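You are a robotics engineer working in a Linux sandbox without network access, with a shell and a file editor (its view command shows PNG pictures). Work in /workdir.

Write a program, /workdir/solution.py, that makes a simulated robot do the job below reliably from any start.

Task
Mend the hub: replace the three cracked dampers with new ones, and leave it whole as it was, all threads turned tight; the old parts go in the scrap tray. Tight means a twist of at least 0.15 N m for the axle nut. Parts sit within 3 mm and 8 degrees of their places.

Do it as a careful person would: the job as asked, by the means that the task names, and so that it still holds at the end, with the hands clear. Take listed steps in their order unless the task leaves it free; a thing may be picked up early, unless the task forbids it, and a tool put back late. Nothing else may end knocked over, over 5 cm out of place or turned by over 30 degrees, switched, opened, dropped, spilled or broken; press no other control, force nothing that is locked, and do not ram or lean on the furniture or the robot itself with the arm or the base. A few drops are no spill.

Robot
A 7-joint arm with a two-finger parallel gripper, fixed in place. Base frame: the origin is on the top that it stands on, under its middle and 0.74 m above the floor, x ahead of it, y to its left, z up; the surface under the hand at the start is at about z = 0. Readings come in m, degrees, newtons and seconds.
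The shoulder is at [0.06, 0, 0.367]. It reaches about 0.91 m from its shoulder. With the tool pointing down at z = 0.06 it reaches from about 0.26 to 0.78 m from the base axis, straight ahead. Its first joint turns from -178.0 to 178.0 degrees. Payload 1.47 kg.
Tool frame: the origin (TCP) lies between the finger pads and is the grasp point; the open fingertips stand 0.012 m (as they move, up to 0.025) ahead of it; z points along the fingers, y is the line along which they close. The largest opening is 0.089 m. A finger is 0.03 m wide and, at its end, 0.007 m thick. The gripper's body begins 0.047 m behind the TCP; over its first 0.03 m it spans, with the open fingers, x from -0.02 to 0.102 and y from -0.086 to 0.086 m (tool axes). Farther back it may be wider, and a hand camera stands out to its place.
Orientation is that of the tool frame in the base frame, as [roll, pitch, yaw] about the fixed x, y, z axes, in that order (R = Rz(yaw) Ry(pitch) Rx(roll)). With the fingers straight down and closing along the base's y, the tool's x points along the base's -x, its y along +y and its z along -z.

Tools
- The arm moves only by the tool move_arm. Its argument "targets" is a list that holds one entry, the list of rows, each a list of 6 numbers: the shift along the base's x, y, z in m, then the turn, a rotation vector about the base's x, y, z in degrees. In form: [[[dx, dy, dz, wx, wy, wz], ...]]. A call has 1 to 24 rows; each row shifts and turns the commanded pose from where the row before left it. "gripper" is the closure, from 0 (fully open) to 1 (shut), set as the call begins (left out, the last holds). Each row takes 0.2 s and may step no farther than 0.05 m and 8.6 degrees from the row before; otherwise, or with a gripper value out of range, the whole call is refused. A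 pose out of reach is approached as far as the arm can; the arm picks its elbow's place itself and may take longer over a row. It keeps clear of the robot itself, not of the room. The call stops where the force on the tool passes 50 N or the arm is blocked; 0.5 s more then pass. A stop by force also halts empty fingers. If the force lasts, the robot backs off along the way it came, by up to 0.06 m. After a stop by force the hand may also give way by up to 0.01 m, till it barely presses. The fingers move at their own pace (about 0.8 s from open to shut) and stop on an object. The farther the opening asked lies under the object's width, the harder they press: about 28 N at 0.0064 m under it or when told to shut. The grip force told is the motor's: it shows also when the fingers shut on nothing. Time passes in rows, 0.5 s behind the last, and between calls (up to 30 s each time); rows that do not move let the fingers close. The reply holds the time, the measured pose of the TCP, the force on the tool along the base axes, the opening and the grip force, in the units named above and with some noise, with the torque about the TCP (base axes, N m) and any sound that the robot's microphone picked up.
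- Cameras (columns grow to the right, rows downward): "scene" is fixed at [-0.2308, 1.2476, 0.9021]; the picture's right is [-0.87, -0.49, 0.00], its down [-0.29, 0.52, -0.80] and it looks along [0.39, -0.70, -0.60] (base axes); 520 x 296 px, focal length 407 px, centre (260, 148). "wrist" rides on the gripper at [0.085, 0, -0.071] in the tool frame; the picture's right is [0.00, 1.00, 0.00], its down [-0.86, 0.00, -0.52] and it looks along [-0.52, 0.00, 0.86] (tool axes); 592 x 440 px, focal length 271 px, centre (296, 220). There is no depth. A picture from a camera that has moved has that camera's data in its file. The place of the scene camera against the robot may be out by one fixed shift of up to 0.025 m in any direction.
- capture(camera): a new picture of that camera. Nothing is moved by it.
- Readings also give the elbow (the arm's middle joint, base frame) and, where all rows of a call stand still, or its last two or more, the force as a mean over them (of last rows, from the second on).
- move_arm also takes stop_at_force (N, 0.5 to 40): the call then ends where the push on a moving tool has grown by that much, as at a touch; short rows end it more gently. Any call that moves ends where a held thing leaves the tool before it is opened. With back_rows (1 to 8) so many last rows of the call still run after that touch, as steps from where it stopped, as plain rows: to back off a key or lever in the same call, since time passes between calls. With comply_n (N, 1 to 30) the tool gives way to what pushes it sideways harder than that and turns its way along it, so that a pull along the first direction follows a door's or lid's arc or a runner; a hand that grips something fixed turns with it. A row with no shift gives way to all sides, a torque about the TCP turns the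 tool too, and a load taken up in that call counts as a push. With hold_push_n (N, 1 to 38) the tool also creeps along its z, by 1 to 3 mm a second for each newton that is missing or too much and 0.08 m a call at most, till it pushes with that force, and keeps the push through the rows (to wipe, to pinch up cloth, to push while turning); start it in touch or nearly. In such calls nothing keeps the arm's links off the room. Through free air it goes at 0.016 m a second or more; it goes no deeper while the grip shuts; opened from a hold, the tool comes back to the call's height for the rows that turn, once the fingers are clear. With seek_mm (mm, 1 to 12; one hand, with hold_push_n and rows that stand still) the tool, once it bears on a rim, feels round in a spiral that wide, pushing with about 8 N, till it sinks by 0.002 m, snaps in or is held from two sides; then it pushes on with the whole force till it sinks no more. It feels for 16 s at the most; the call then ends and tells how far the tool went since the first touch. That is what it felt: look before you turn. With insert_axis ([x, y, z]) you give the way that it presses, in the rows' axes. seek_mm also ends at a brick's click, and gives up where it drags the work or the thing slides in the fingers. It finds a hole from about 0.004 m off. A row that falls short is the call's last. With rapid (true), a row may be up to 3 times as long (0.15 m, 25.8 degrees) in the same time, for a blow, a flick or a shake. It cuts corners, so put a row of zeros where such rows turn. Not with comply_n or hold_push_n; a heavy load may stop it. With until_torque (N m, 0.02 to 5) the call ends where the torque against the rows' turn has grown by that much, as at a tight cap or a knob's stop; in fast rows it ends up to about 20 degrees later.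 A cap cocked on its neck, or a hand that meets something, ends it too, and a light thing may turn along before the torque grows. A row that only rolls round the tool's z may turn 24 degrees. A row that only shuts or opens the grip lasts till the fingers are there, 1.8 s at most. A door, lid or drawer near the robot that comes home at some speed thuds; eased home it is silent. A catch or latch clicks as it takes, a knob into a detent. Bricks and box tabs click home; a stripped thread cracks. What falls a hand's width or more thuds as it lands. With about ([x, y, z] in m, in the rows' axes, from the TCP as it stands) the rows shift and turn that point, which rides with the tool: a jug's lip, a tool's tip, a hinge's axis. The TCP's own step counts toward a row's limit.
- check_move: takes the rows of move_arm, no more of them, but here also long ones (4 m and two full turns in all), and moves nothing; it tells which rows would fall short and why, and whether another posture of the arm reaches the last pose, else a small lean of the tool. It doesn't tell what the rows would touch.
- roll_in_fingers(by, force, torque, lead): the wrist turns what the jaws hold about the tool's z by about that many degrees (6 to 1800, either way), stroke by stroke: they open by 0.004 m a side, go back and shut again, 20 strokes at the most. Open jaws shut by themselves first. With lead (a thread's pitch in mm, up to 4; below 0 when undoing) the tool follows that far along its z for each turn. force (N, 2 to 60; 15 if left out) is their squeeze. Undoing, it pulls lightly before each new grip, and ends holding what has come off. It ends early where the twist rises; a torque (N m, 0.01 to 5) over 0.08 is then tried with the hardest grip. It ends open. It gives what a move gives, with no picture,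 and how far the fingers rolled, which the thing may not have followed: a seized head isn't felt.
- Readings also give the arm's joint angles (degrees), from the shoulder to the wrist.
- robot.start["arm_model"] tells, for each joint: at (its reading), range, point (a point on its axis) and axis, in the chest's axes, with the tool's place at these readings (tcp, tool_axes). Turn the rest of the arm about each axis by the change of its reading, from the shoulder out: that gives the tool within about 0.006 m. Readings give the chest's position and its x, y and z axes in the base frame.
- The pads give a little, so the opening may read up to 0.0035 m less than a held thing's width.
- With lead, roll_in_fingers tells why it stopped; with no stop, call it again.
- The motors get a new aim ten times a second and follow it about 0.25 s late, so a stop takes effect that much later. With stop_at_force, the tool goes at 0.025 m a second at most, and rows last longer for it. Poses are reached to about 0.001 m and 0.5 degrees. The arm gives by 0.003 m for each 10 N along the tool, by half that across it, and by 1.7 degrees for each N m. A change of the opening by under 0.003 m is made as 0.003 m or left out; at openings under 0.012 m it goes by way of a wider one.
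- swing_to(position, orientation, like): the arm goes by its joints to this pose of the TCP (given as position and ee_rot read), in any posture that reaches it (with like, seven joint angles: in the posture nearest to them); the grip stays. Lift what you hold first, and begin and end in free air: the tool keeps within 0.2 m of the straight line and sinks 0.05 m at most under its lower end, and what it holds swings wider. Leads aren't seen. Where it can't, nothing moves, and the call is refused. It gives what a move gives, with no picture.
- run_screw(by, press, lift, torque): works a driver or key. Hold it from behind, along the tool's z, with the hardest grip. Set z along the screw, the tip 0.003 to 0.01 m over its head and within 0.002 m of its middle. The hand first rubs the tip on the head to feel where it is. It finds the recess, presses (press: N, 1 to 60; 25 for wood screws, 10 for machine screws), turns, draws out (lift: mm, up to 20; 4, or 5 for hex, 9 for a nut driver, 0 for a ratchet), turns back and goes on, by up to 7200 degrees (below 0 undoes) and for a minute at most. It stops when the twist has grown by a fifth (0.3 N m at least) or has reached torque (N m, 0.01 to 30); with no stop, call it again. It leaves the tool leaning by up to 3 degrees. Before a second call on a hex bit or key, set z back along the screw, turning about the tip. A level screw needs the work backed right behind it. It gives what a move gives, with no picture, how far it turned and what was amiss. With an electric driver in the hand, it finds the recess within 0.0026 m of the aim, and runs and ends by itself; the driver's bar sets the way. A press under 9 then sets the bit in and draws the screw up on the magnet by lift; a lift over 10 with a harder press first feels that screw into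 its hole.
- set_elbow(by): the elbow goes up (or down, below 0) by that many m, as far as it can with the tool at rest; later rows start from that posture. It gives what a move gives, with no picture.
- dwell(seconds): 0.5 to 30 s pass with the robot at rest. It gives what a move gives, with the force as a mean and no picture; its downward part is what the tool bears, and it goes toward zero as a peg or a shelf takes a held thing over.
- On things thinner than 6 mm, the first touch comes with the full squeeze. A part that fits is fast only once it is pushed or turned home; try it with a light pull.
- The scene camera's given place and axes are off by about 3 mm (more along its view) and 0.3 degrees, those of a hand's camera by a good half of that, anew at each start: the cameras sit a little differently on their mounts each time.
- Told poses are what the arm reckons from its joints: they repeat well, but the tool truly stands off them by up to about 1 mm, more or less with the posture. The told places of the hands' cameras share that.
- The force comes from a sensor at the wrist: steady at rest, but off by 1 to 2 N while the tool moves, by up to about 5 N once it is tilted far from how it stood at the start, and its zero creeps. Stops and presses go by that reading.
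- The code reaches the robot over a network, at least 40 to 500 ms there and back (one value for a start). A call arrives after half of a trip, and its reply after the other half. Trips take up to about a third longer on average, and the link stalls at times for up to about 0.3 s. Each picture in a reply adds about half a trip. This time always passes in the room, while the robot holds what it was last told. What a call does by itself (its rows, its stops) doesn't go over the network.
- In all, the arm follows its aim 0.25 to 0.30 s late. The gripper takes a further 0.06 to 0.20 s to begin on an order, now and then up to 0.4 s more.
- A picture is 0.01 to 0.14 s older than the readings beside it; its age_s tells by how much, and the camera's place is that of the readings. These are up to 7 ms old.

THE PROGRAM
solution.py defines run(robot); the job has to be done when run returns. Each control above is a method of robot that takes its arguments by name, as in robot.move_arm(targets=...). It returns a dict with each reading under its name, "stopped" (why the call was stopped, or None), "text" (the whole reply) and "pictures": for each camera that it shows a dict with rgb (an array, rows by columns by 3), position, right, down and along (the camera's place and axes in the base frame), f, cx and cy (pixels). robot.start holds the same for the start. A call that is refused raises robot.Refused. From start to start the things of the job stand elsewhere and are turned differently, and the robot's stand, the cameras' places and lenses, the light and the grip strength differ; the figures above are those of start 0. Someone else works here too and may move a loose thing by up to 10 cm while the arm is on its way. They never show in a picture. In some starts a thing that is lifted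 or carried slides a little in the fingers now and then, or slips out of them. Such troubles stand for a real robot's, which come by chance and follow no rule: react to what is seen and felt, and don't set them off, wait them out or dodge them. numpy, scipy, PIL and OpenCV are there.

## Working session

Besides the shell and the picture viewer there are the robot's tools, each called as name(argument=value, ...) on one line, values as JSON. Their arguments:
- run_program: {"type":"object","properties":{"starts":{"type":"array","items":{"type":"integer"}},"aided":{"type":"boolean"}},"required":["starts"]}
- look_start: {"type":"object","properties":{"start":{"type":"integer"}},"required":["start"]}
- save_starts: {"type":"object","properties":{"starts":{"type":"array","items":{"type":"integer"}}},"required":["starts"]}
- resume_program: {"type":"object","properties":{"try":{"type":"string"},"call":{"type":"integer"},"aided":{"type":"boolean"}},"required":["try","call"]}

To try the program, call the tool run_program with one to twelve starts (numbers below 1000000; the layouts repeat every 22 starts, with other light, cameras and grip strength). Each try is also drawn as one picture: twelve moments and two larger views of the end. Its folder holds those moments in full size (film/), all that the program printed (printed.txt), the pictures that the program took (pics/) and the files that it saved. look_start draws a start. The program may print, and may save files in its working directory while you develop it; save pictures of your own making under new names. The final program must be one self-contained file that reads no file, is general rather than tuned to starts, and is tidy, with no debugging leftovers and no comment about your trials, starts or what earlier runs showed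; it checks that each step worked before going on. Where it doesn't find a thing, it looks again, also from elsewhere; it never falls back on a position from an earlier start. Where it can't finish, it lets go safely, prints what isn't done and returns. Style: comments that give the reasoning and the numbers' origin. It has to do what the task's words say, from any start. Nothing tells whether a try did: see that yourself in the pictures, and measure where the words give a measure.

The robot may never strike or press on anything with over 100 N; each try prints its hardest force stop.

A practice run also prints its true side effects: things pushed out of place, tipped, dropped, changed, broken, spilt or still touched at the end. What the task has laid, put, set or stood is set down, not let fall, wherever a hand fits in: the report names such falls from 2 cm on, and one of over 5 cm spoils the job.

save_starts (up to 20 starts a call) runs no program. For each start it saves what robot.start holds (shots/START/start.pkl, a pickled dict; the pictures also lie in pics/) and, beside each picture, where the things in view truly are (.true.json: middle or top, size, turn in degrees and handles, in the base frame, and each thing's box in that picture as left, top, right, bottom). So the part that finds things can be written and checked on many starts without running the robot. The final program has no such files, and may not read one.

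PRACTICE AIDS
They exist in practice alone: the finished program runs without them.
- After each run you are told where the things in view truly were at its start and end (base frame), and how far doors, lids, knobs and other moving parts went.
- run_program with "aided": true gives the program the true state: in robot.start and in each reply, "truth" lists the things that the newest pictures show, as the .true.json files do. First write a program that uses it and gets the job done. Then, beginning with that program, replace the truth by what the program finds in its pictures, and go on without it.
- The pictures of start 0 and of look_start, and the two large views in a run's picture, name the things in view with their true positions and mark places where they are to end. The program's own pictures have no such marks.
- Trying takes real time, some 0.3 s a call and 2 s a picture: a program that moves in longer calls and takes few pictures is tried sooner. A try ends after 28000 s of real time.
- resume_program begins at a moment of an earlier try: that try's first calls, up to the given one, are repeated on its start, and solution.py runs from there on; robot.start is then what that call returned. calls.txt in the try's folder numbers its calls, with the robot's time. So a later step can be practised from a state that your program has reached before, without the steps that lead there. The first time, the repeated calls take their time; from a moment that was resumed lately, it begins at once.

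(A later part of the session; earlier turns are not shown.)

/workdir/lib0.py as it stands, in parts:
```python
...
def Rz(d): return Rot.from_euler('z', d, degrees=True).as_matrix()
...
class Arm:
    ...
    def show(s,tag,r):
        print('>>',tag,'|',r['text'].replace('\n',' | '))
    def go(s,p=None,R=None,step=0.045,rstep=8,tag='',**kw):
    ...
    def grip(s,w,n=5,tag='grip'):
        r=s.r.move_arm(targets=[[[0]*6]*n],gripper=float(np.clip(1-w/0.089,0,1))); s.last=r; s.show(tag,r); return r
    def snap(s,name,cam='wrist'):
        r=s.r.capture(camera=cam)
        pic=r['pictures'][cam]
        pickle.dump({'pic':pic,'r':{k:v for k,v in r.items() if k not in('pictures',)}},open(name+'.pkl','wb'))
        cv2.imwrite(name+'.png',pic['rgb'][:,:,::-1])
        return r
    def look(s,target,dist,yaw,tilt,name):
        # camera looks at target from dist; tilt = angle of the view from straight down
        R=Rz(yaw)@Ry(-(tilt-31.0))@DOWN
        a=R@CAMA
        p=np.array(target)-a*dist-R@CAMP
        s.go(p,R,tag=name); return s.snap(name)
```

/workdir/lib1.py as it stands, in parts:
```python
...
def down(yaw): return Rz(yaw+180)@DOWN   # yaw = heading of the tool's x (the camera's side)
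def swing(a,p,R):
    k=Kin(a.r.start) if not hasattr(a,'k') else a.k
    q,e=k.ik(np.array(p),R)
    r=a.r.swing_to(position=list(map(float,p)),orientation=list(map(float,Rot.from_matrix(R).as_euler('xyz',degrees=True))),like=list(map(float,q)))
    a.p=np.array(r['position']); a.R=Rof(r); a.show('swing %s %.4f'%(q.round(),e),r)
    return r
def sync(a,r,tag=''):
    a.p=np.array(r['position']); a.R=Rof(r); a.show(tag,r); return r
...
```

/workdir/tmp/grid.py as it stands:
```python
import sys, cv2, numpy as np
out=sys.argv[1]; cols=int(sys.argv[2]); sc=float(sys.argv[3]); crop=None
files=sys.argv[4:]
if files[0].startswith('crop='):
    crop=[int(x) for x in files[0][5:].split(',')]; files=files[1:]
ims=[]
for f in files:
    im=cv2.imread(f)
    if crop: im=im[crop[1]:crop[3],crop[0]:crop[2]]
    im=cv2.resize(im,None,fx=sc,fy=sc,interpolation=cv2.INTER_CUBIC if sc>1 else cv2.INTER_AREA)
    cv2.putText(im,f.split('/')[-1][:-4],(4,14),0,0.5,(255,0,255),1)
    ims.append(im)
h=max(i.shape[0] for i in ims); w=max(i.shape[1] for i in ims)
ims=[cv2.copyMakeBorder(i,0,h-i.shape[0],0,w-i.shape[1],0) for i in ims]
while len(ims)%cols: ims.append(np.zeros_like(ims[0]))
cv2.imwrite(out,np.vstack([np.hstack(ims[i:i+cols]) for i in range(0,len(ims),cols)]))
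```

run_program(starts=[0], aided=true)

```text
start 0: the program ran to its end; ended at 157 s after 66 calls; force stops 0; side effects: none; picture: runs/005_start0/film.png
truly, at the start (base frame, m): rear hub middle [0.362, 0.386, 0.066], turned -66.0 degrees; rear sprocket middle [0.362, 0.386, 0.077], turned 24.0 degrees; new damper middle [0.288, 0.71, 0.021], turned 57.0 degrees; new damper middle [0.337, 0.62, 0.021], turned 149.0 degrees; new damper middle [0.244, 0.52, 0.021], turned 171.0 degrees; axle nut middle [0.362, 0.386, 0.12], turned -66.0 degrees; hub scrap top [0.289, 0.18, 0.004], turned -94.0 degrees; scrap tray middle [0.289, 0.18, 0.018], turned -94.0 degrees
truly, at the end (base frame, m): rear hub middle [0.362, 0.386, 0.066], turned -66.0 degrees; rear sprocket middle [0.362, 0.386, 0.077], turned 24.0 degrees; spacer collar middle [0.362, 0.386, 0.106], turned -66.0 degrees; new damper middle [0.288, 0.71, 0.021], turned 57.0 degrees; new damper middle [0.337, 0.62, 0.021], turned 149.0 degrees; new damper middle [0.244, 0.52, 0.021], turned 171.0 degrees; axle nut middle [0.362, 0.386, 0.123], turned 71.0 degrees; hub scrap top [0.289, 0.18, 0.004], turned -94.0 degrees; leaflet middle [0.575, 0.39, 0.133], turned -90.0 degrees; scrap tray middle [0.289, 0.18, 0.018], turned -94.0 degrees; parts board middle [0.29, 0.615, 0.005], turned -90.0 degrees
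.1 | position: [0.3628, 0.3858, 0.1996] | ee_rot: [-180.0, -0.2, 100.0] | force: [-0.2, -0.5, 0.0] | moment: [0.07, -0.04, 0.0] | grip_width: 0.04 | finger_force: 0.1 | joint angles: [44.4, 13.9, 7.6, 122.3, -2.4, 43.9, -46.5]
>>  | t: 84.7 | position: [0.3618, 0.3859, 0.1416] | ee_rot: [179.9, -0.1, 100.0] | force: [0.2, -0.5, 0.0] | moment: [0.08, 0.03, 0.01] | grip_width: 0.04 | finger_force: 0.0 | joint angles: [47.5, 20.6, 4.4, 124.1, -2.6, 35.2, -46.2]
>> roll | t: 155.9 | position: [0.3623, 0.3854, 0.1448] | ee_rot: [-180.0, 0.1, -109.3] | force: [0.3, 0.1, 0.1] | mean force: [0.39, 0.0, 0.02] | moment: [0.0, 0.04, 0.01] | grip_width: 0.0324 | finger_force: 0.0 | joint angles: [0.6, 33.0, 53.2, 121.8, -38.8, 43.9, -171.9] | fingers rolled: -871.0 | strokes: 7
dict_keys(['stopped', 'text', 't', 'position', 'ee_rot', 'force', 'mean force', 'moment', 'grip_width', 'finger_force', 'joint angles', 'elbow', 'chest position', 'chest axes', 'fingers rolled', 'strokes', 'truth', 'pictures'])
[{'name': 'rear hub', 'centre': [0.362, 0.386, 0.066], 'size': [0.13, 0.13, 0.131], 'yaw': -66.0, 'tilt': 0, 'foot_top_z': [0.0, 0.131]}, {'name': 'rear sprocket', 'centre': [0.362, 0.386, 0.077], 'size': [0.149, 0.147, 0.042], 'yaw': 24.0, 'tilt': 0, 'foot_top_z': [0.056, 0.098]}, {'name': 'spacer collar', 'centre': [0.362, 0.386, 0.106], 'size': [0.022, 0.022, 0.016], 'yaw': -66.0, 'tilt': 0, 'foot_top_z': [0.098, 0.114]}, {'name': 'new damper', 'centre': [0.288, 0.71, 0.021], 'size': [0.028, 0.054, 0.024], 'yaw': 57.0, 'tilt': 0, 'foot_top_z': [0.009, 0.033]}, {'name': 'new damper', 'centre': [0.337, 0.62, 0.021], 'size': [0.028, 0.054, 0.024], 'yaw': 149.0, 'tilt': 0, 'foot_top_z': [0.009, 0.033]}, {'name': 'new damper', 'centre': [0.244, 0.52, 0.021], 'size': [0.028, 0.054, 0.024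], 'yaw': 171.0, 'tilt': 0, 'foot_top_z': [0.009, 0.033]}, {'name': 'axle nut', 'centre': [0.362, 0.386, 0.123], 'size': [0.025, 0.025, 0.013], 'yaw': 71.0, 'tilt': 0, 'foot_top_z': [0.117, 0.13]}, {'name': 'hub scrap', 'top': [0.289, 0.18, 0.004], 'size': [0.194, 0.154], 'yaw': -94.0}, {'name': 'leaflet', 'centre': [0.575, 0.39, 0.133], 'size': [0.42, 0.193, 0.265], 'yaw': -90.0, 'tilt': 0, 'foot_top_z': [0.0, 0.265]}, {'name': 'scrap tray', 'centre': [0.289, 0.18, 0.018], 'size': [0.2, 0.16, 0.035], 'yaw': -94.0, 'tilt': 0, 'foot_top_z': [0.0, 0.035]}, {'name': 'parts board', 'centre': [0.29, 0.615, 0.005], 'size': [0.22, 0.22, 0.009], 'yaw': -90.0, 'tilt': 0, 'foot_top_z': [0.0, 0.009]}]
```

```bash
cd /workdir; R=runs/005_start0; grep -e swing -e touch -e dwell $R/printed.txt | sed 's/| joint angles.*\]//; s/| moment[^|]*//; s/| ee_rot[^|]*//' | cut -c1-260; tail -8 $R/calls.txt; python3 tmp/grid.py tmp/b.png 2 1.2 $R/f10.png $R/nut_above.png $R/nut_at.png $R/nut_rolled.png
```

```text
>> swing [ 56.  -5.   0. 127.   0.  58. -44.] 0.0000 | t: 2.8 | position: [0.3, 0.3605, 0.2999] | force: [0.0, -0.3, 0.3] | grip_width: 0.0888 | finger_force: 0.2 
>> touch 0.0 | t: 12.1 | position: [0.1599, 0.4498, 0.0122] | force: [0.2, -0.4, 0.4] | grip_width: 0.0888 | finger_force: 0.0  | stopped in row 14: the force on the tool changed by as much as was asked; the commanded pose now lies on the row's line, as far al
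>> dwell | t: 13.3 | position: [0.1599, 0.4498, 0.0123] | force: [0.2, -0.3, 0.1] | mean force: [0.33, -0.29, 0.19] | grip_width: 0.0888 | finger_force: 0.0 
>> touch 0.2 | t: 20.5 | position: [0.1603, 0.4499, 0.0183] | force: [-0.2, -0.4, 0.8] | grip_width: 0.0708 | finger_force: 0.4  | stopped in row 11: the force on the tool changed by as much as was asked; the commanded pose now lies on the row's line, as far a
>> dwell | t: 21.7 | position: [0.1602, 0.4499, 0.0183] | force: [-0.3, 0.0, 0.7] | mean force: [-0.22, -0.12, 0.58] | grip_width: 0.0708 | finger_force: 0.1 
>> touch 0.4 | t: 28.5 | position: [0.1603, 0.4496, 0.0223] | force: [-0.3, -0.6, 0.7] | grip_width: 0.0528 | finger_force: 0.8  | stopped in row 9: the force on the tool changed by as much as was asked; the commanded pose now lies on the row's line, as far al
>> dwell | t: 29.7 | position: [0.1603, 0.4496, 0.0223] | force: [-0.4, -0.3, 0.6] | mean force: [-0.28, -0.27, 0.66] | grip_width: 0.0528 | finger_force: 0.7 
>> touch 0.5 | t: 36.2 | position: [0.1597, 0.4499, 0.0234] | force: [0.0, -0.1, 0.9] | grip_width: 0.044 | finger_force: 0.3  | stopped in row 8: the force on the tool changed by as much as was asked; the commanded pose now lies on the row's line, as far alon
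>> dwell | t: 37.4 | position: [0.1597, 0.4499, 0.0234] | force: [-0.4, -0.4, 0.8] | mean force: [-0.13, -0.23, 0.7] | grip_width: 0.044 | finger_force: 0.2 
>> touch 0.6 | t: 44.2 | position: [0.1597, 0.45, 0.0242] | force: [-0.4, -0.9, 0.9] | grip_width: 0.036 | finger_force: 0.2  | stopped in row 8: the force on the tool changed by as much as was asked; the commanded pose now lies on the row's line, as far along
>> dwell | t: 45.4 | position: [0.1598, 0.45, 0.0243] | force: [-0.4, -0.7, 0.8] | mean force: [-0.31, -0.72, 0.71] | grip_width: 0.036 | finger_force: 0.1 
>> touch 0.7 | t: 52.0 | position: [0.1604, 0.4501, 0.0248] | force: [0.2, -0.2, 0.7] | grip_width: 0.0268 | finger_force: 0.2  | stopped in row 8: the force on the tool changed by as much as was asked; the commanded pose now lies on the row's line, as far alo
>> dwell | t: 53.2 | position: [0.1604, 0.4501, 0.0248] | force: [0.2, 0.1, 0.6] | mean force: [0.15, -0.03, 0.72] | grip_width: 0.0268 | finger_force: 0.3 
>> touch 0.8 | t: 59.5 | position: [0.1595, 0.4504, 0.025] | force: [0.1, -0.2, 0.9] | grip_width: 0.018 | finger_force: 0.1  | stopped in row 7: the force on the tool changed by as much as was asked; the commanded pose now lies on the row's line, as far along
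>> dwell | t: 60.7 | position: [0.1595, 0.4504, 0.025] | force: [0.0, -0.3, 0.8] | mean force: [0.02, -0.2, 0.74] | grip_width: 0.018 | finger_force: 0.1 
>> touch 0.9 | t: 67.2 | position: [0.1602, 0.45, 0.0247] | force: [0.1, -0.2, 0.5] | grip_width: 0.008 | finger_force: 0.1  | stopped in row 7: the force on the tool changed by as much as was asked; the commanded pose now lies on the row's line, as far along 
>> dwell | t: 68.4 | position: [0.1602, 0.4499, 0.0247] | force: [0.0, -0.3, 0.7] | mean force: [0.07, -0.16, 0.52] | grip_width: 0.008 | finger_force: 0.1 
>> touch 1.0 | t: 74.9 | position: [0.1599, 0.4495, 0.0243] | force: [0.2, -0.2, 0.8] | grip_width: 0.0 | finger_force: 23.1  | stopped in row 8: the force on the tool changed by as much as was asked; the commanded pose now lies on the row's line, as far along
>> dwell | t: 76.1 | position: [0.1599, 0.4494, 0.0243] | force: [0.2, -0.2, 0.5] | mean force: [0.15, -0.11, 0.57] | grip_width: 0.0 | finger_force: 23.2 
59 81.3 s move_arm
60 83.1 s move_arm
61 83.3 s capture
62 84.7 s move_arm
63 84.9 s capture
64 155.9 s roll_in_fingers
65 156.1 s capture
66 156.4 s capture
```

View /workdir/tmp/b.png

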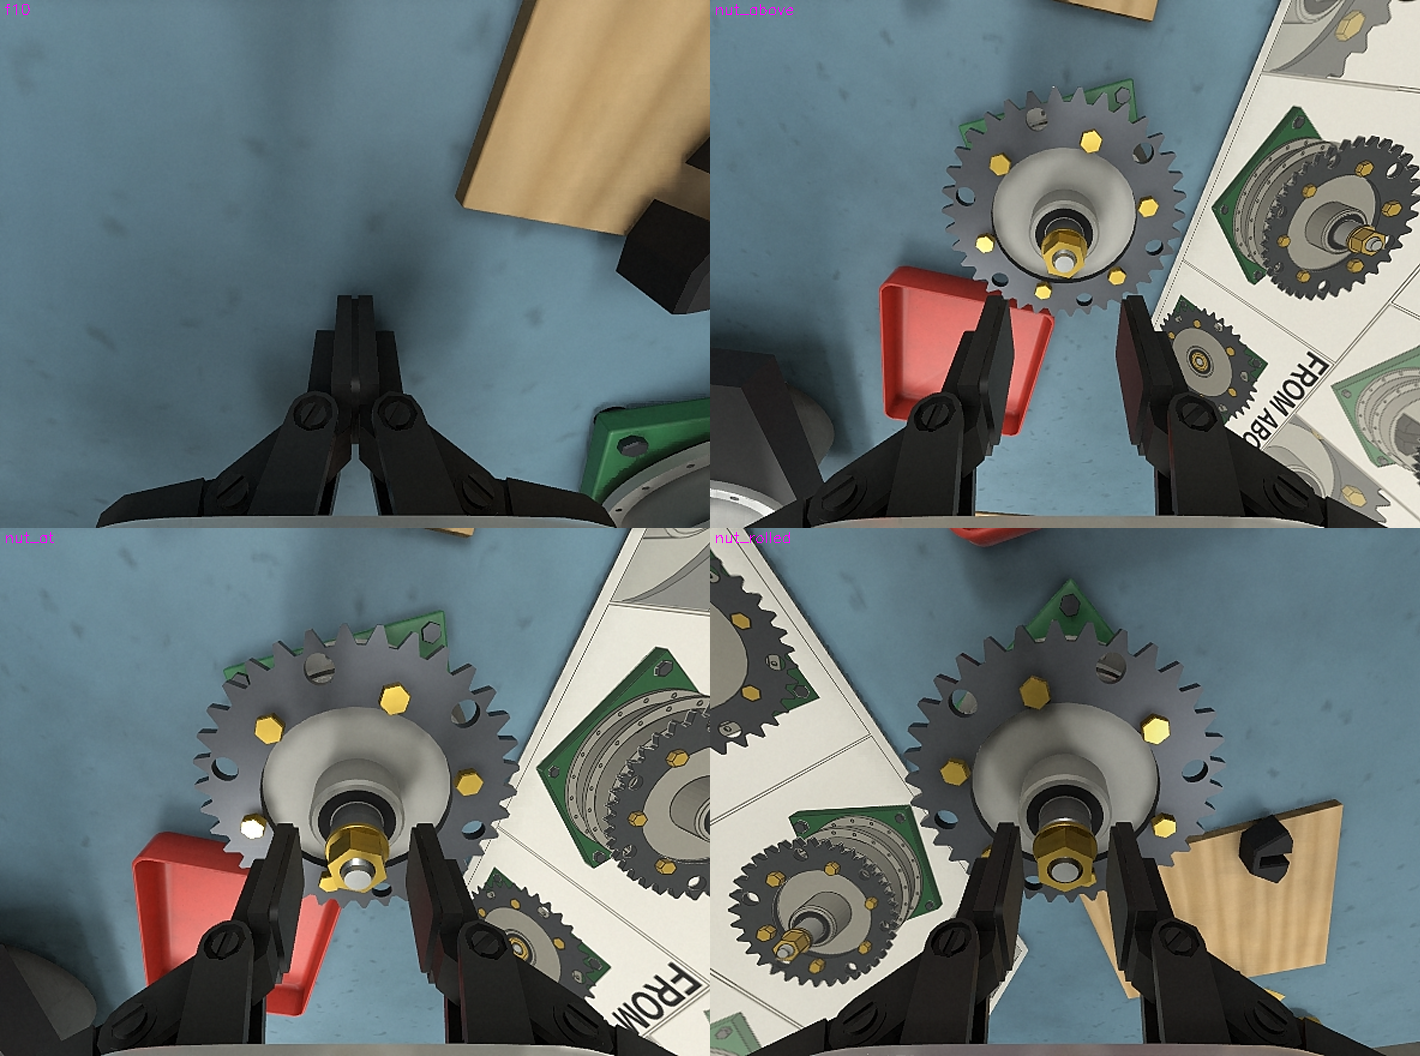

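View /workdir/runs/005_start0/film.png

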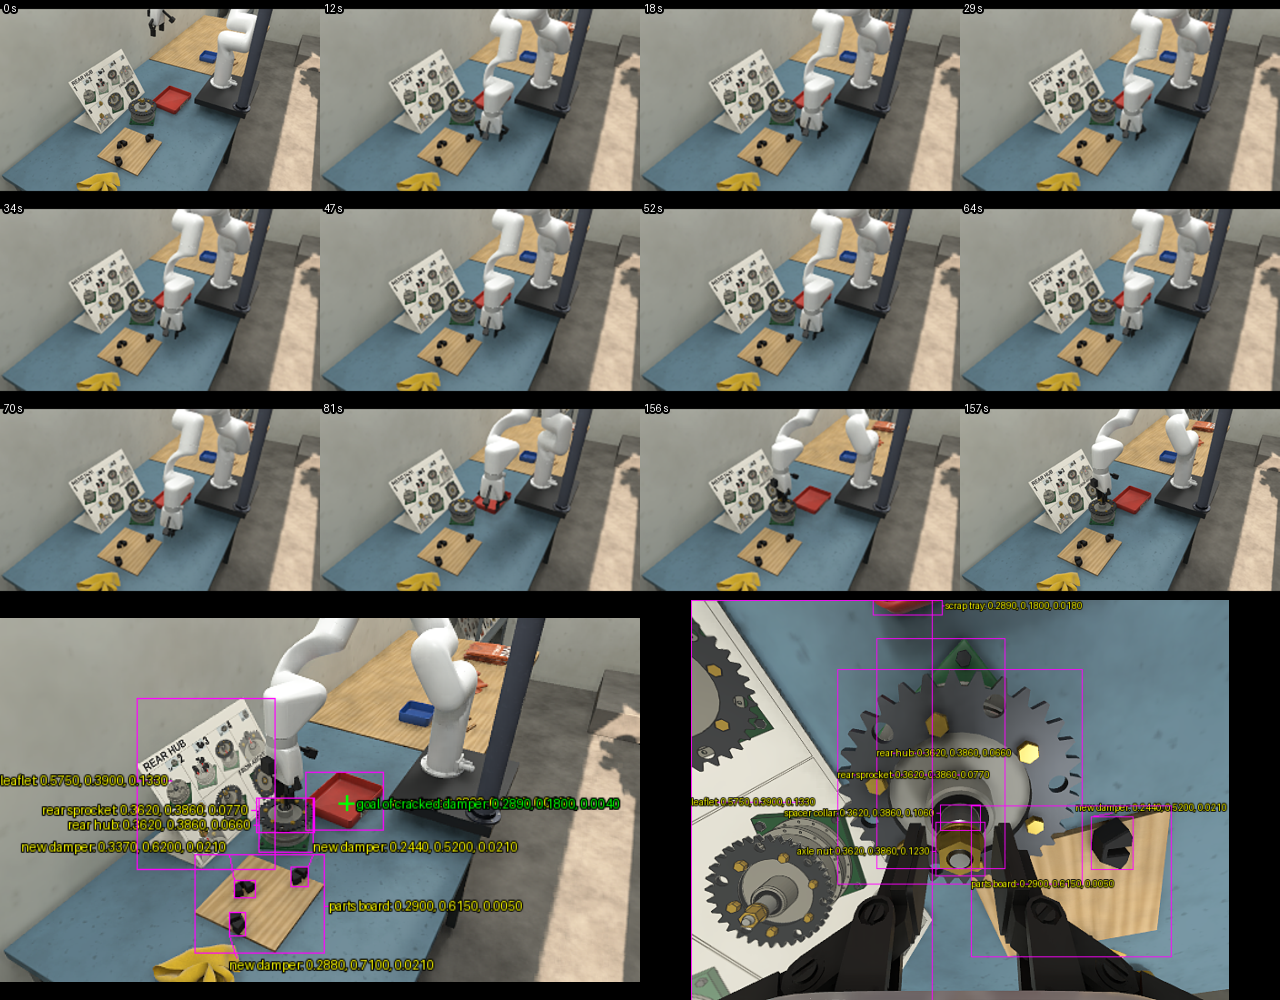

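```bash
cd /workdir; cat >> lib1.py <<'E'
def tr(r,*names):
    for t in r.get('truth',[]):
        if any(n in t['name'] for n in names): print('    T',t['name'],t.get('centre'),'yaw',t.get('yaw'),'tilt',t.get('tilt'),t.get('foot_top_z'))
E
cat > main0.py <<'E'
import time
def run(robot):
    a=Arm(robot)
    for i in range(7):
        t0=time.time()
        r=robot.roll_in_fingers(by=-1800,force=20,lead=-1.25); sync(a,r,'roll'); print(time.time()-t0)
        r2=a.snap('nut_rolled%d'%i); tr(r2,'nut')
        if r['finger_force']>3: break
E
cat lib0.py lib1.py main0.py > solution.py
```

```text
(no output)
```

resume_program(try="runs/005_start0", call=66, aided=true)

```text
start 0: the program ran to its end; ended at 272 s after 4 calls; force stops 0; side effects: hub nut is still touched; picture: runs/006_start0/film.png
truly, at the start (base frame, m): rear hub middle [0.362, 0.386, 0.066], turned -66.0 degrees; rear sprocket middle [0.362, 0.386, 0.077], turned 24.0 degrees; new damper middle [0.288, 0.71, 0.021], turned 57.0 degrees; new damper middle [0.337, 0.62, 0.021], turned 149.0 degrees; new damper middle [0.244, 0.52, 0.021], turned 171.0 degrees; axle nut middle [0.362, 0.386, 0.12], turned -66.0 degrees; hub scrap top [0.289, 0.18, 0.004], turned -94.0 degrees; scrap tray middle [0.289, 0.18, 0.018], turned -94.0 degrees
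truly, at the end (base frame, m): rear hub middle [0.362, 0.386, 0.066], turned -66.0 degrees; rear sprocket middle [0.362, 0.386, 0.077], turned 24.0 degrees; spacer collar middle [0.362, 0.386, 0.106], turned -66.0 degrees; new damper middle [0.288, 0.71, 0.021], turned 57.0 degrees; new damper middle [0.337, 0.62, 0.021], turned 149.0 degrees; new damper middle [0.244, 0.52, 0.021], turned 171.0 degrees; axle nut middle [0.363, 0.386, 0.133], turned 71.0 degrees; hub scrap top [0.289, 0.18, 0.004], turned -94.0 degrees; leaflet middle [0.575, 0.39, 0.133], turned -90.0 degrees; scrap tray middle [0.289, 0.18, 0.018], turned -94.0 degrees; parts board middle [0.29, 0.615, 0.005], turned -90.0 degrees
>> roll | t: 228.1 | position: [0.3625, 0.3858, 0.1475] | ee_rot: [179.8, -0.5, -109.2] | force: [0.5, -0.1, 0.1] | mean force: [0.41, 0.05, 0.07] | moment: [0.02, 0.07, 0.0] | grip_width: 0.0292 | finger_force: 0.1 | joint angles: [-1.7, 34.9, 56.2, 120.8, -40.9, 46.5, -170.7] | fingers rolled: -900.0 | strokes: 6
69.9324882030487
    T axle nut [0.362, 0.386, 0.127] yaw -109.0 tilt 0 [0.12, 0.133]
>> roll | t: 271.7 | position: [0.3627, 0.386, 0.154] | ee_rot: [-179.8, -0.6, -109.1] | force: [0.0, 0.1, -0.6] | moment: [-0.02, 0.0, 0.0] | grip_width: 0.0188 | finger_force: 27.8 | joint angles: [-2.2, 34.3, 57.1, 120.7, -40.6, 47.4, -170.8] | fingers rolled: -540.0 | strokes: 4 | stopped: it has come off its thread and is still held
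47.170737981796265
    T axle nut [0.363, 0.386, 0.133] yaw 71.0 tilt 1 [0.126, 0.14]
```

```bash
cd /workdir; ls runs; cat $(ls -d runs/*/ | tail -1)printed.txt
```

```text
002_start1
004_start0
005_start0
006_start0
>> roll | t: 228.1 | position: [0.3625, 0.3858, 0.1475] | ee_rot: [179.8, -0.5, -109.2] | force: [0.5, -0.1, 0.1] | mean force: [0.41, 0.05, 0.07] | moment: [0.02, 0.07, 0.0] | grip_width: 0.0292 | finger_force: 0.1 | joint angles: [-1.7, 34.9, 56.2, 120.8, -40.9, 46.5, -170.7] | fingers rolled: -900.0 | strokes: 6
69.9324882030487
    T axle nut [0.362, 0.386, 0.127] yaw -109.0 tilt 0 [0.12, 0.133]
>> roll | t: 271.7 | position: [0.3627, 0.386, 0.154] | ee_rot: [-179.8, -0.6, -109.1] | force: [0.0, 0.1, -0.6] | moment: [-0.02, 0.0, 0.0] | grip_width: 0.0188 | finger_force: 27.8 | joint angles: [-2.2, 34.3, 57.1, 120.7, -40.6, 47.4, -170.8] | fingers rolled: -540.0 | strokes: 4 | stopped: it has come off its thread and is still held
47.170737981796265
    T axle nut [0.363, 0.386, 0.133] yaw 71.0 tilt 1 [0.126, 0.14]
```

```bash
cd /workdir; cat > main0.py <<'E'
def put(a,xy,yaw,ztouch,w):
    a.go([xy[0],xy[1],a.p[2]],down(yaw))
    a.go([xy[0],xy[1],ztouch+0.01])
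    a.go([xy[0],xy[1],ztouch-0.01],step=0.002,stop_at_force=3,tag='put')
    a.grip(w)
    a.go(a.p+[0,0,0.05]); tr(a.snap('put%d'%a.n),'nut','spacer','sprocket'); a.n+=1
def run(robot):
    a=Arm(robot)
    hub=np.array([0.362,0.386,0.0])
    a.go(a.p+[0,0,0.02],step=0.005,tag='lift')
    a.snap('nut_up')
    a.go(a.p+[0,0,0.05])
    swing(a,[0.2,0.42,0.22],down(100))
    put(a,[0.2,0.42],100,0.028,0.04)
    a.go([0.2,0.42,0.2]); a.go(hub+[0,0,0.2]); a.snap('sp_above')
    a.go(hub+[0,0,0.126]); a.snap('sp_at')
    a.grip(0.0); a.go(hub+[0,0,0.17],step=0.008,tag='lift'); tr(a.snap('sp_up'),'spacer')
    a.go(hub+[0,0,0.2])
    put(a,[0.14,0.42],100,0.028,0.04)
    a.go([0.14,0.42,0.2]); a.grip(0.06); a.go(hub+[0,0,0.2]); a.snap('sk_above')
    a.go(hub+[0,0,0.108]); a.snap('sk_at')
    a.grip(0.0); a.go(hub+[0,0,0.113],step=0.002,tag='lift'); a.go(hub+[0,0,0.125],step=0.004,tag='lift');  a.go(hub+[0,0,0.2],step=0.01,tag='lift'); tr(a.snap('sk_up'),'sprocket')
    a.show('dwell',robot.dwell(seconds=0.5))
    a.snap('sk_up_scene','scene')
    put(a,[0.12,0.55],100,0.052,0.06)
    a.go([0.12,0.55,0.2]); a.grip(0.089); a.go(hub+[0,0,0.2]); tr(a.snap('in_a'),'damper')
    a.go(hub+[0,0,0.16]); a.snap('in_b')
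    a.look(hub+[0,0,0.06],0.2,-80,3,'in_c')
    a.look(hub+[0,0,0.06],0.18,-80,50,'in_d')
E
cat lib0.py lib1.py main0.py > solution.py
```

```text
(no output)
```

resume_program(try="runs/006_start0", call=70, aided=true)

```text
start 0: the program crashed; ended at 275 s after 4 calls; force stops 0; side effects: hub nut is still touched; picture: runs/007_start0/film.png
truly, at the start (base frame, m): rear hub middle [0.362, 0.386, 0.066], turned -66.0 degrees; rear sprocket middle [0.362, 0.386, 0.077], turned 24.0 degrees; new damper middle [0.288, 0.71, 0.021], turned 57.0 degrees; new damper middle [0.337, 0.62, 0.021], turned 149.0 degrees; new damper middle [0.244, 0.52, 0.021], turned 171.0 degrees; axle nut middle [0.362, 0.386, 0.12], turned -66.0 degrees; hub scrap top [0.289, 0.18, 0.004], turned -94.0 degrees; scrap tray middle [0.289, 0.18, 0.018], turned -94.0 degrees
truly, at the end (base frame, m): rear hub middle [0.362, 0.386, 0.066], turned -66.0 degrees; rear sprocket middle [0.362, 0.386, 0.077], turned 24.0 degrees; spacer collar middle [0.362, 0.386, 0.106], turned -66.0 degrees; new damper middle [0.288, 0.71, 0.021], turned 57.0 degrees; new damper middle [0.337, 0.62, 0.021], turned 149.0 degrees; new damper middle [0.244, 0.52, 0.021], turned 171.0 degrees; axle nut middle [0.362, 0.386, 0.203], turned 71.0 degrees; hub scrap top [0.289, 0.18, 0.004], turned -94.0 degrees; leaflet middle [0.575, 0.39, 0.133], turned -90.0 degrees; scrap tray middle [0.289, 0.18, 0.018], turned -94.0 degrees; parts board middle [0.29, 0.615, 0.005], turned -90.0 degrees
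>> lift | t: 273.5 | position: [0.3631, 0.3857, 0.1739] | ee_rot: [-179.8, -0.6, -109.1] | force: [0.4, 0.3, -0.4] | moment: [-0.05, 0.05, 0.01] | grip_width: 0.0188 | finger_force: 27.6 | joint angles: [-4.4, 32.1, 60.0, 120.5, -37.9, 49.4, -172.5]
>>  | t: 274.9 | position: [0.3624, 0.3863, 0.2242] | ee_rot: [-179.8, -0.6, -109.0] | force: [0.5, 0.1, -0.7] | moment: [-0.02, 0.07, 0.0] | grip_width: 0.0188 | finger_force: 27.9 | joint angles: [-14.9, 35.6, 75.0, 117.9, -41.0, 59.7, -170.1]
Traceback (most recent call last):
  File "solution.py", line 91, in run
    swing(a,[0.2,0.42,0.22],down(100))
    ~~~~~^^^^^^^^^^^^^^^^^^^^^^^^^^^^^
  File "solution.py", line 67, in swing
    r=a.r.swing_to(position=list(map(float,p)),orientation=list(map(float,Rot.from_matrix(R).as_euler('xyz',degrees=True))),like=list(map(float,q)))
Refused: it found no way there; nothing moved
```

```bash
cd /workdir; ls runs; cat $(ls -d runs/*/ | tail -1)printed.txt | grep -v '^>>  |' | sed 's/| joint angles[^|]*//; s/| ee_rot[^|]*//' | cut -c1-260
```

```text
002_start1
004_start0
005_start0
006_start0
007_start0
>> lift | t: 273.5 | position: [0.3631, 0.3857, 0.1739] | force: [0.4, 0.3, -0.4] | moment: [-0.05, 0.05, 0.01] | grip_width: 0.0188 | finger_force: 27.6 
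Traceback (most recent call last):
  File "solution.py", line 91, in run
    swing(a,[0.2,0.42,0.22],down(100))
    ~~~~~^^^^^^^^^^^^^^^^^^^^^^^^^^^^^
  File "solution.py", line 67, in swing
    r=a.r.swing_to(position=list(map(float,p)),orientation=list(map(float,Rot.from_matrix(R).as_euler('xyz',degrees=True))),like=list(map(float,q)))
Refused: it found no way there; nothing moved
```

```bash
cd /workdir; cat > main0.py <<'E'
def put(a,xy,yaw,ztouch,w):
    a.go([xy[0],xy[1],a.p[2]],down(yaw))
    a.go([xy[0],xy[1],ztouch+0.01])
    a.go([xy[0],xy[1],ztouch-0.01],step=0.002,stop_at_force=3,tag='put')
    a.grip(w)
    a.go(a.p+[0,0,0.05]); tr(a.snap('put%d'%a.n),'nut','spacer','sprocket'); a.n+=1
def turn(a,deg,dz,tag,**kw):
    n=int(np.ceil(abs(deg)/24))
    r=a.r.move_arm(targets=[[[0,0,dz/n,0,0,deg/n]]*n],**kw)
    a.p=a.p+[0,0,dz]; a.R=Rz(deg)@a.R; a.show(tag,r); return r
def run(robot):
    a=Arm(robot)
    hub=np.array([0.362,0.386,0.0])
    swing(a,hub+[0,0,0.25],down(-66))
    a.grip(0.034)
    a.go(hub+[0,0,0.142])
    for i in range(11):
        a.grip(0.0,n=1)
        if i==0:
            a.go(R=Rz(24)@a.R,rstep=4,tag='first')
            turn(a,216,0.00083,'undo',rapid=True)
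        else: turn(a,240,0.00083,'undo',rapid=True)
        if i>=8:
            r=a.go(a.p+[0,0,0.002],tag='pull'); tr(a.snap('pull%d'%i),'nut')
            if r['force'][2]>-2.5: break
            a.go(a.p-[0,0,0.002],tag='back')
        a.grip(0.032,n=1)
        turn(a,-240,0,'return')
    a.go(a.p+[0,0,0.02],step=0.005,tag='lift')
    a.snap('nut_up')
    a.go(a.p+[0,0,0.05])
    put(a,[0.2,0.42],100,0.028,0.04)
    a.go([0.2,0.42,0.2]); a.go(hub+[0,0,0.2]); a.snap('sp_above')
    a.go(hub+[0,0,0.126]); a.snap('sp_at')
    a.grip(0.0); a.go(hub+[0,0,0.17],step=0.008,tag='lift'); tr(a.snap('sp_up'),'spacer')
    a.go(hub+[0,0,0.2])
    put(a,[0.14,0.42],100,0.028,0.04)
    a.go([0.14,0.42,0.2]); a.grip(0.06); a.go(hub+[0,0,0.2]); a.snap('sk_above')
    a.go(hub+[0,0,0.108]); a.snap('sk_at')
    a.grip(0.0); a.go(hub+[0,0,0.113],step=0.002,tag='lift'); a.go(hub+[0,0,0.125],step=0.004,tag='lift');  a.go(hub+[0,0,0.2],step=0.01,tag='lift'); tr(a.snap('sk_up'),'sprocket')
    a.show('dwell',robot.dwell(seconds=0.5))
    a.snap('sk_up_scene','scene')
    put(a,[0.09,0.55],100,0.052,0.06)
    a.go([0.09,0.55,0.2]); a.grip(0.089); a.go(hub+[0,0,0.2]); tr(a.snap('in_a'),'damper')
    a.go(hub+[0,0,0.16]); a.snap('in_b')
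    a.look(hub+[0,0,0.06],0.2,-80,3,'in_c')
    a.look(hub+[0,0,0.06],0.18,-80,50,'in_d')
E
cat lib0.py lib1.py main0.py > solution.py
```

```text
(no output)
```

run_program(starts=[0], aided=true)

```text
start 0: the program ran to its end; ended at 169 s after 100 calls; force stops 0; side effects: none; picture: runs/008_start0/film.png
truly, at the start (base frame, m): rear hub middle [0.362, 0.386, 0.066], turned -66.0 degrees; rear sprocket middle [0.362, 0.386, 0.077], turned 24.0 degrees; new damper middle [0.288, 0.71, 0.021], turned 57.0 degrees; new damper middle [0.337, 0.62, 0.021], turned 149.0 degrees; new damper middle [0.244, 0.52, 0.021], turned 171.0 degrees; axle nut middle [0.362, 0.386, 0.12], turned -66.0 degrees; hub scrap top [0.289, 0.18, 0.004], turned -94.0 degrees; scrap tray middle [0.289, 0.18, 0.018], turned -94.0 degrees
truly, at the end (base frame, m): rear hub middle [0.362, 0.386, 0.066], turned -66.0 degrees; rear sprocket middle [0.089, 0.551, 0.021], turned 22.0 degrees; spacer collar middle [0.141, 0.421, 0.008], turned -67.0 degrees; new damper middle [0.288, 0.71, 0.021], turned 57.0 degrees; new damper middle [0.337, 0.62, 0.021], turned 149.0 degrees; new damper middle [0.244, 0.52, 0.021], turned 171.0 degrees; axle nut middle [0.2, 0.422, 0.007], turned 100.0 degrees; cracked damper middle [0.396, 0.401, 0.058], turned 23.0 degrees; cracked damper middle [0.333, 0.408, 0.058], turned 144.0 degrees; cracked damper middle [0.358, 0.35, 0.058], turned -97.0 degrees; hub scrap top [0.289, 0.18, 0.004], turned -94.0 degrees; leaflet middle [0.575, 0.39, 0.133], turned -90.0 degrees; parts board middle [0.29, 0.615, 0.005], turned -90.0 degrees; scrap tray middle [0.289, 0.18, 0.018], turned -94.0 degrees
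07, -0.9] | moment: [-0.01, 0.04, 0.01] | grip_width: 0.06 | finger_force: 0.1 | joint angles: [57.2, 47.2, 31.4, 106.2, -39.1, 37.5, 12.4]
>>  | t: 155.3 | position: [0.0893, 0.5494, 0.1027] | ee_rot: [179.8, -0.3, 100.0] | force: [-0.1, 0.1, 0.0] | moment: [-0.01, -0.01, 0.01] | grip_width: 0.06 | finger_force: 0.0 | joint angles: [54.3, 41.1, 35.5, 107.9, -35.0, 42.0, 9.9]
    T rear sprocket [0.089, 0.551, 0.021] yaw 22.0 tilt 0 [0.0, 0.042]
    T spacer collar [0.141, 0.421, 0.008] yaw -67.0 tilt 0 [0.0, 0.016]
    T axle nut [0.2, 0.422, 0.007] yaw 100.0 tilt 0 [0.0, 0.013]
>>  | t: 156.9 | position: [0.0897, 0.5497, 0.2003] | ee_rot: [179.8, -0.4, 100.0] | force: [0.5, 0.0, 0.0] | moment: [0.02, 0.06, 0.0] | grip_width: 0.06 | finger_force: 0.0 | joint angles: [49.3, 30.5, 42.7, 107.0, -26.0, 52.1, 4.3]
>> grip | t: 159.1 | position: [0.0897, 0.5496, 0.1999] | ee_rot: [179.8, -0.3, 100.0] | force: [0.6, -0.1, -0.3] | mean force: [0.55, 0.04, -0.35] | moment: [0.04, 0.09, 0.0] | grip_width: 0.0888 | finger_force: 0.0 | joint angles: [49.3, 30.6, 42.7, 106.9, -26.1, 52.2, 4.3]
>>  | t: 162.3 | position: [0.3615, 0.3864, 0.1997] | ee_rot: [179.9, -0.3, 100.0] | force: [0.2, 0.3, -0.5] | moment: [-0.03, 0.04, 0.0] | grip_width: 0.0888 | finger_force: 0.1 | joint angles: [13.3, 17.6, 40.1, 122.2, -15.8, 44.9, -36.6]
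    T new damper [0.288, 0.71, 0.021] yaw 57.0 tilt 0 [0.009, 0.033]
    T new damper [0.337, 0.62, 0.021] yaw 149.0 tilt 0 [0.009, 0.033]
    T new damper [0.244, 0.52, 0.021] yaw 171.0 tilt 0 [0.009, 0.033]
    T cracked damper [0.396, 0.401, 0.058] yaw 23.0 tilt 0 [0.046, 0.07]
    T cracked damper [0.333, 0.408, 0.058] yaw 144.0 tilt 0 [0.046, 0.07]
    T cracked damper [0.358, 0.35, 0.058] yaw -97.0 tilt 0 [0.046, 0.07]
>>  | t: 164.4 | position: [0.3621, 0.3858, 0.1598] | ee_rot: [179.9, -0.3, 100.0] | force: [0.2, 0.3, -0.3] | moment: [-0.05, 0.02, 0.01] | grip_width: 0.0888 | finger_force: 0.1 | joint angles: [14.2, 23.2, 38.5, 123.2, -22.1, 40.1, -32.4]
>> in_c | t: 166.2 | position: [0.3672, 0.3554, 0.1574] | ee_rot: [180.0, -27.7, 100.1] | force: [0.1, 0.4, -1.1] | moment: [0.02, 0.03, 0.03] | grip_width: 0.0888 | finger_force: 0.1 | joint angles: [-23.3, 28.3, 63.4, 141.8, 0.2, 12.5, -65.8]
>> in_d | t: 168.6 | position: [0.3559, 0.4203, 0.1361] | ee_rot: [180.0, 19.3, 99.7] | force: [0.4, 0.2, 0.5] | moment: [0.02, 0.07, -0.02] | grip_width: 0.0888 | finger_force: 0.0 | joint angles: [37.7, 37.1, 26.0, 100.6, -30.3, 64.9, -20.8]
```

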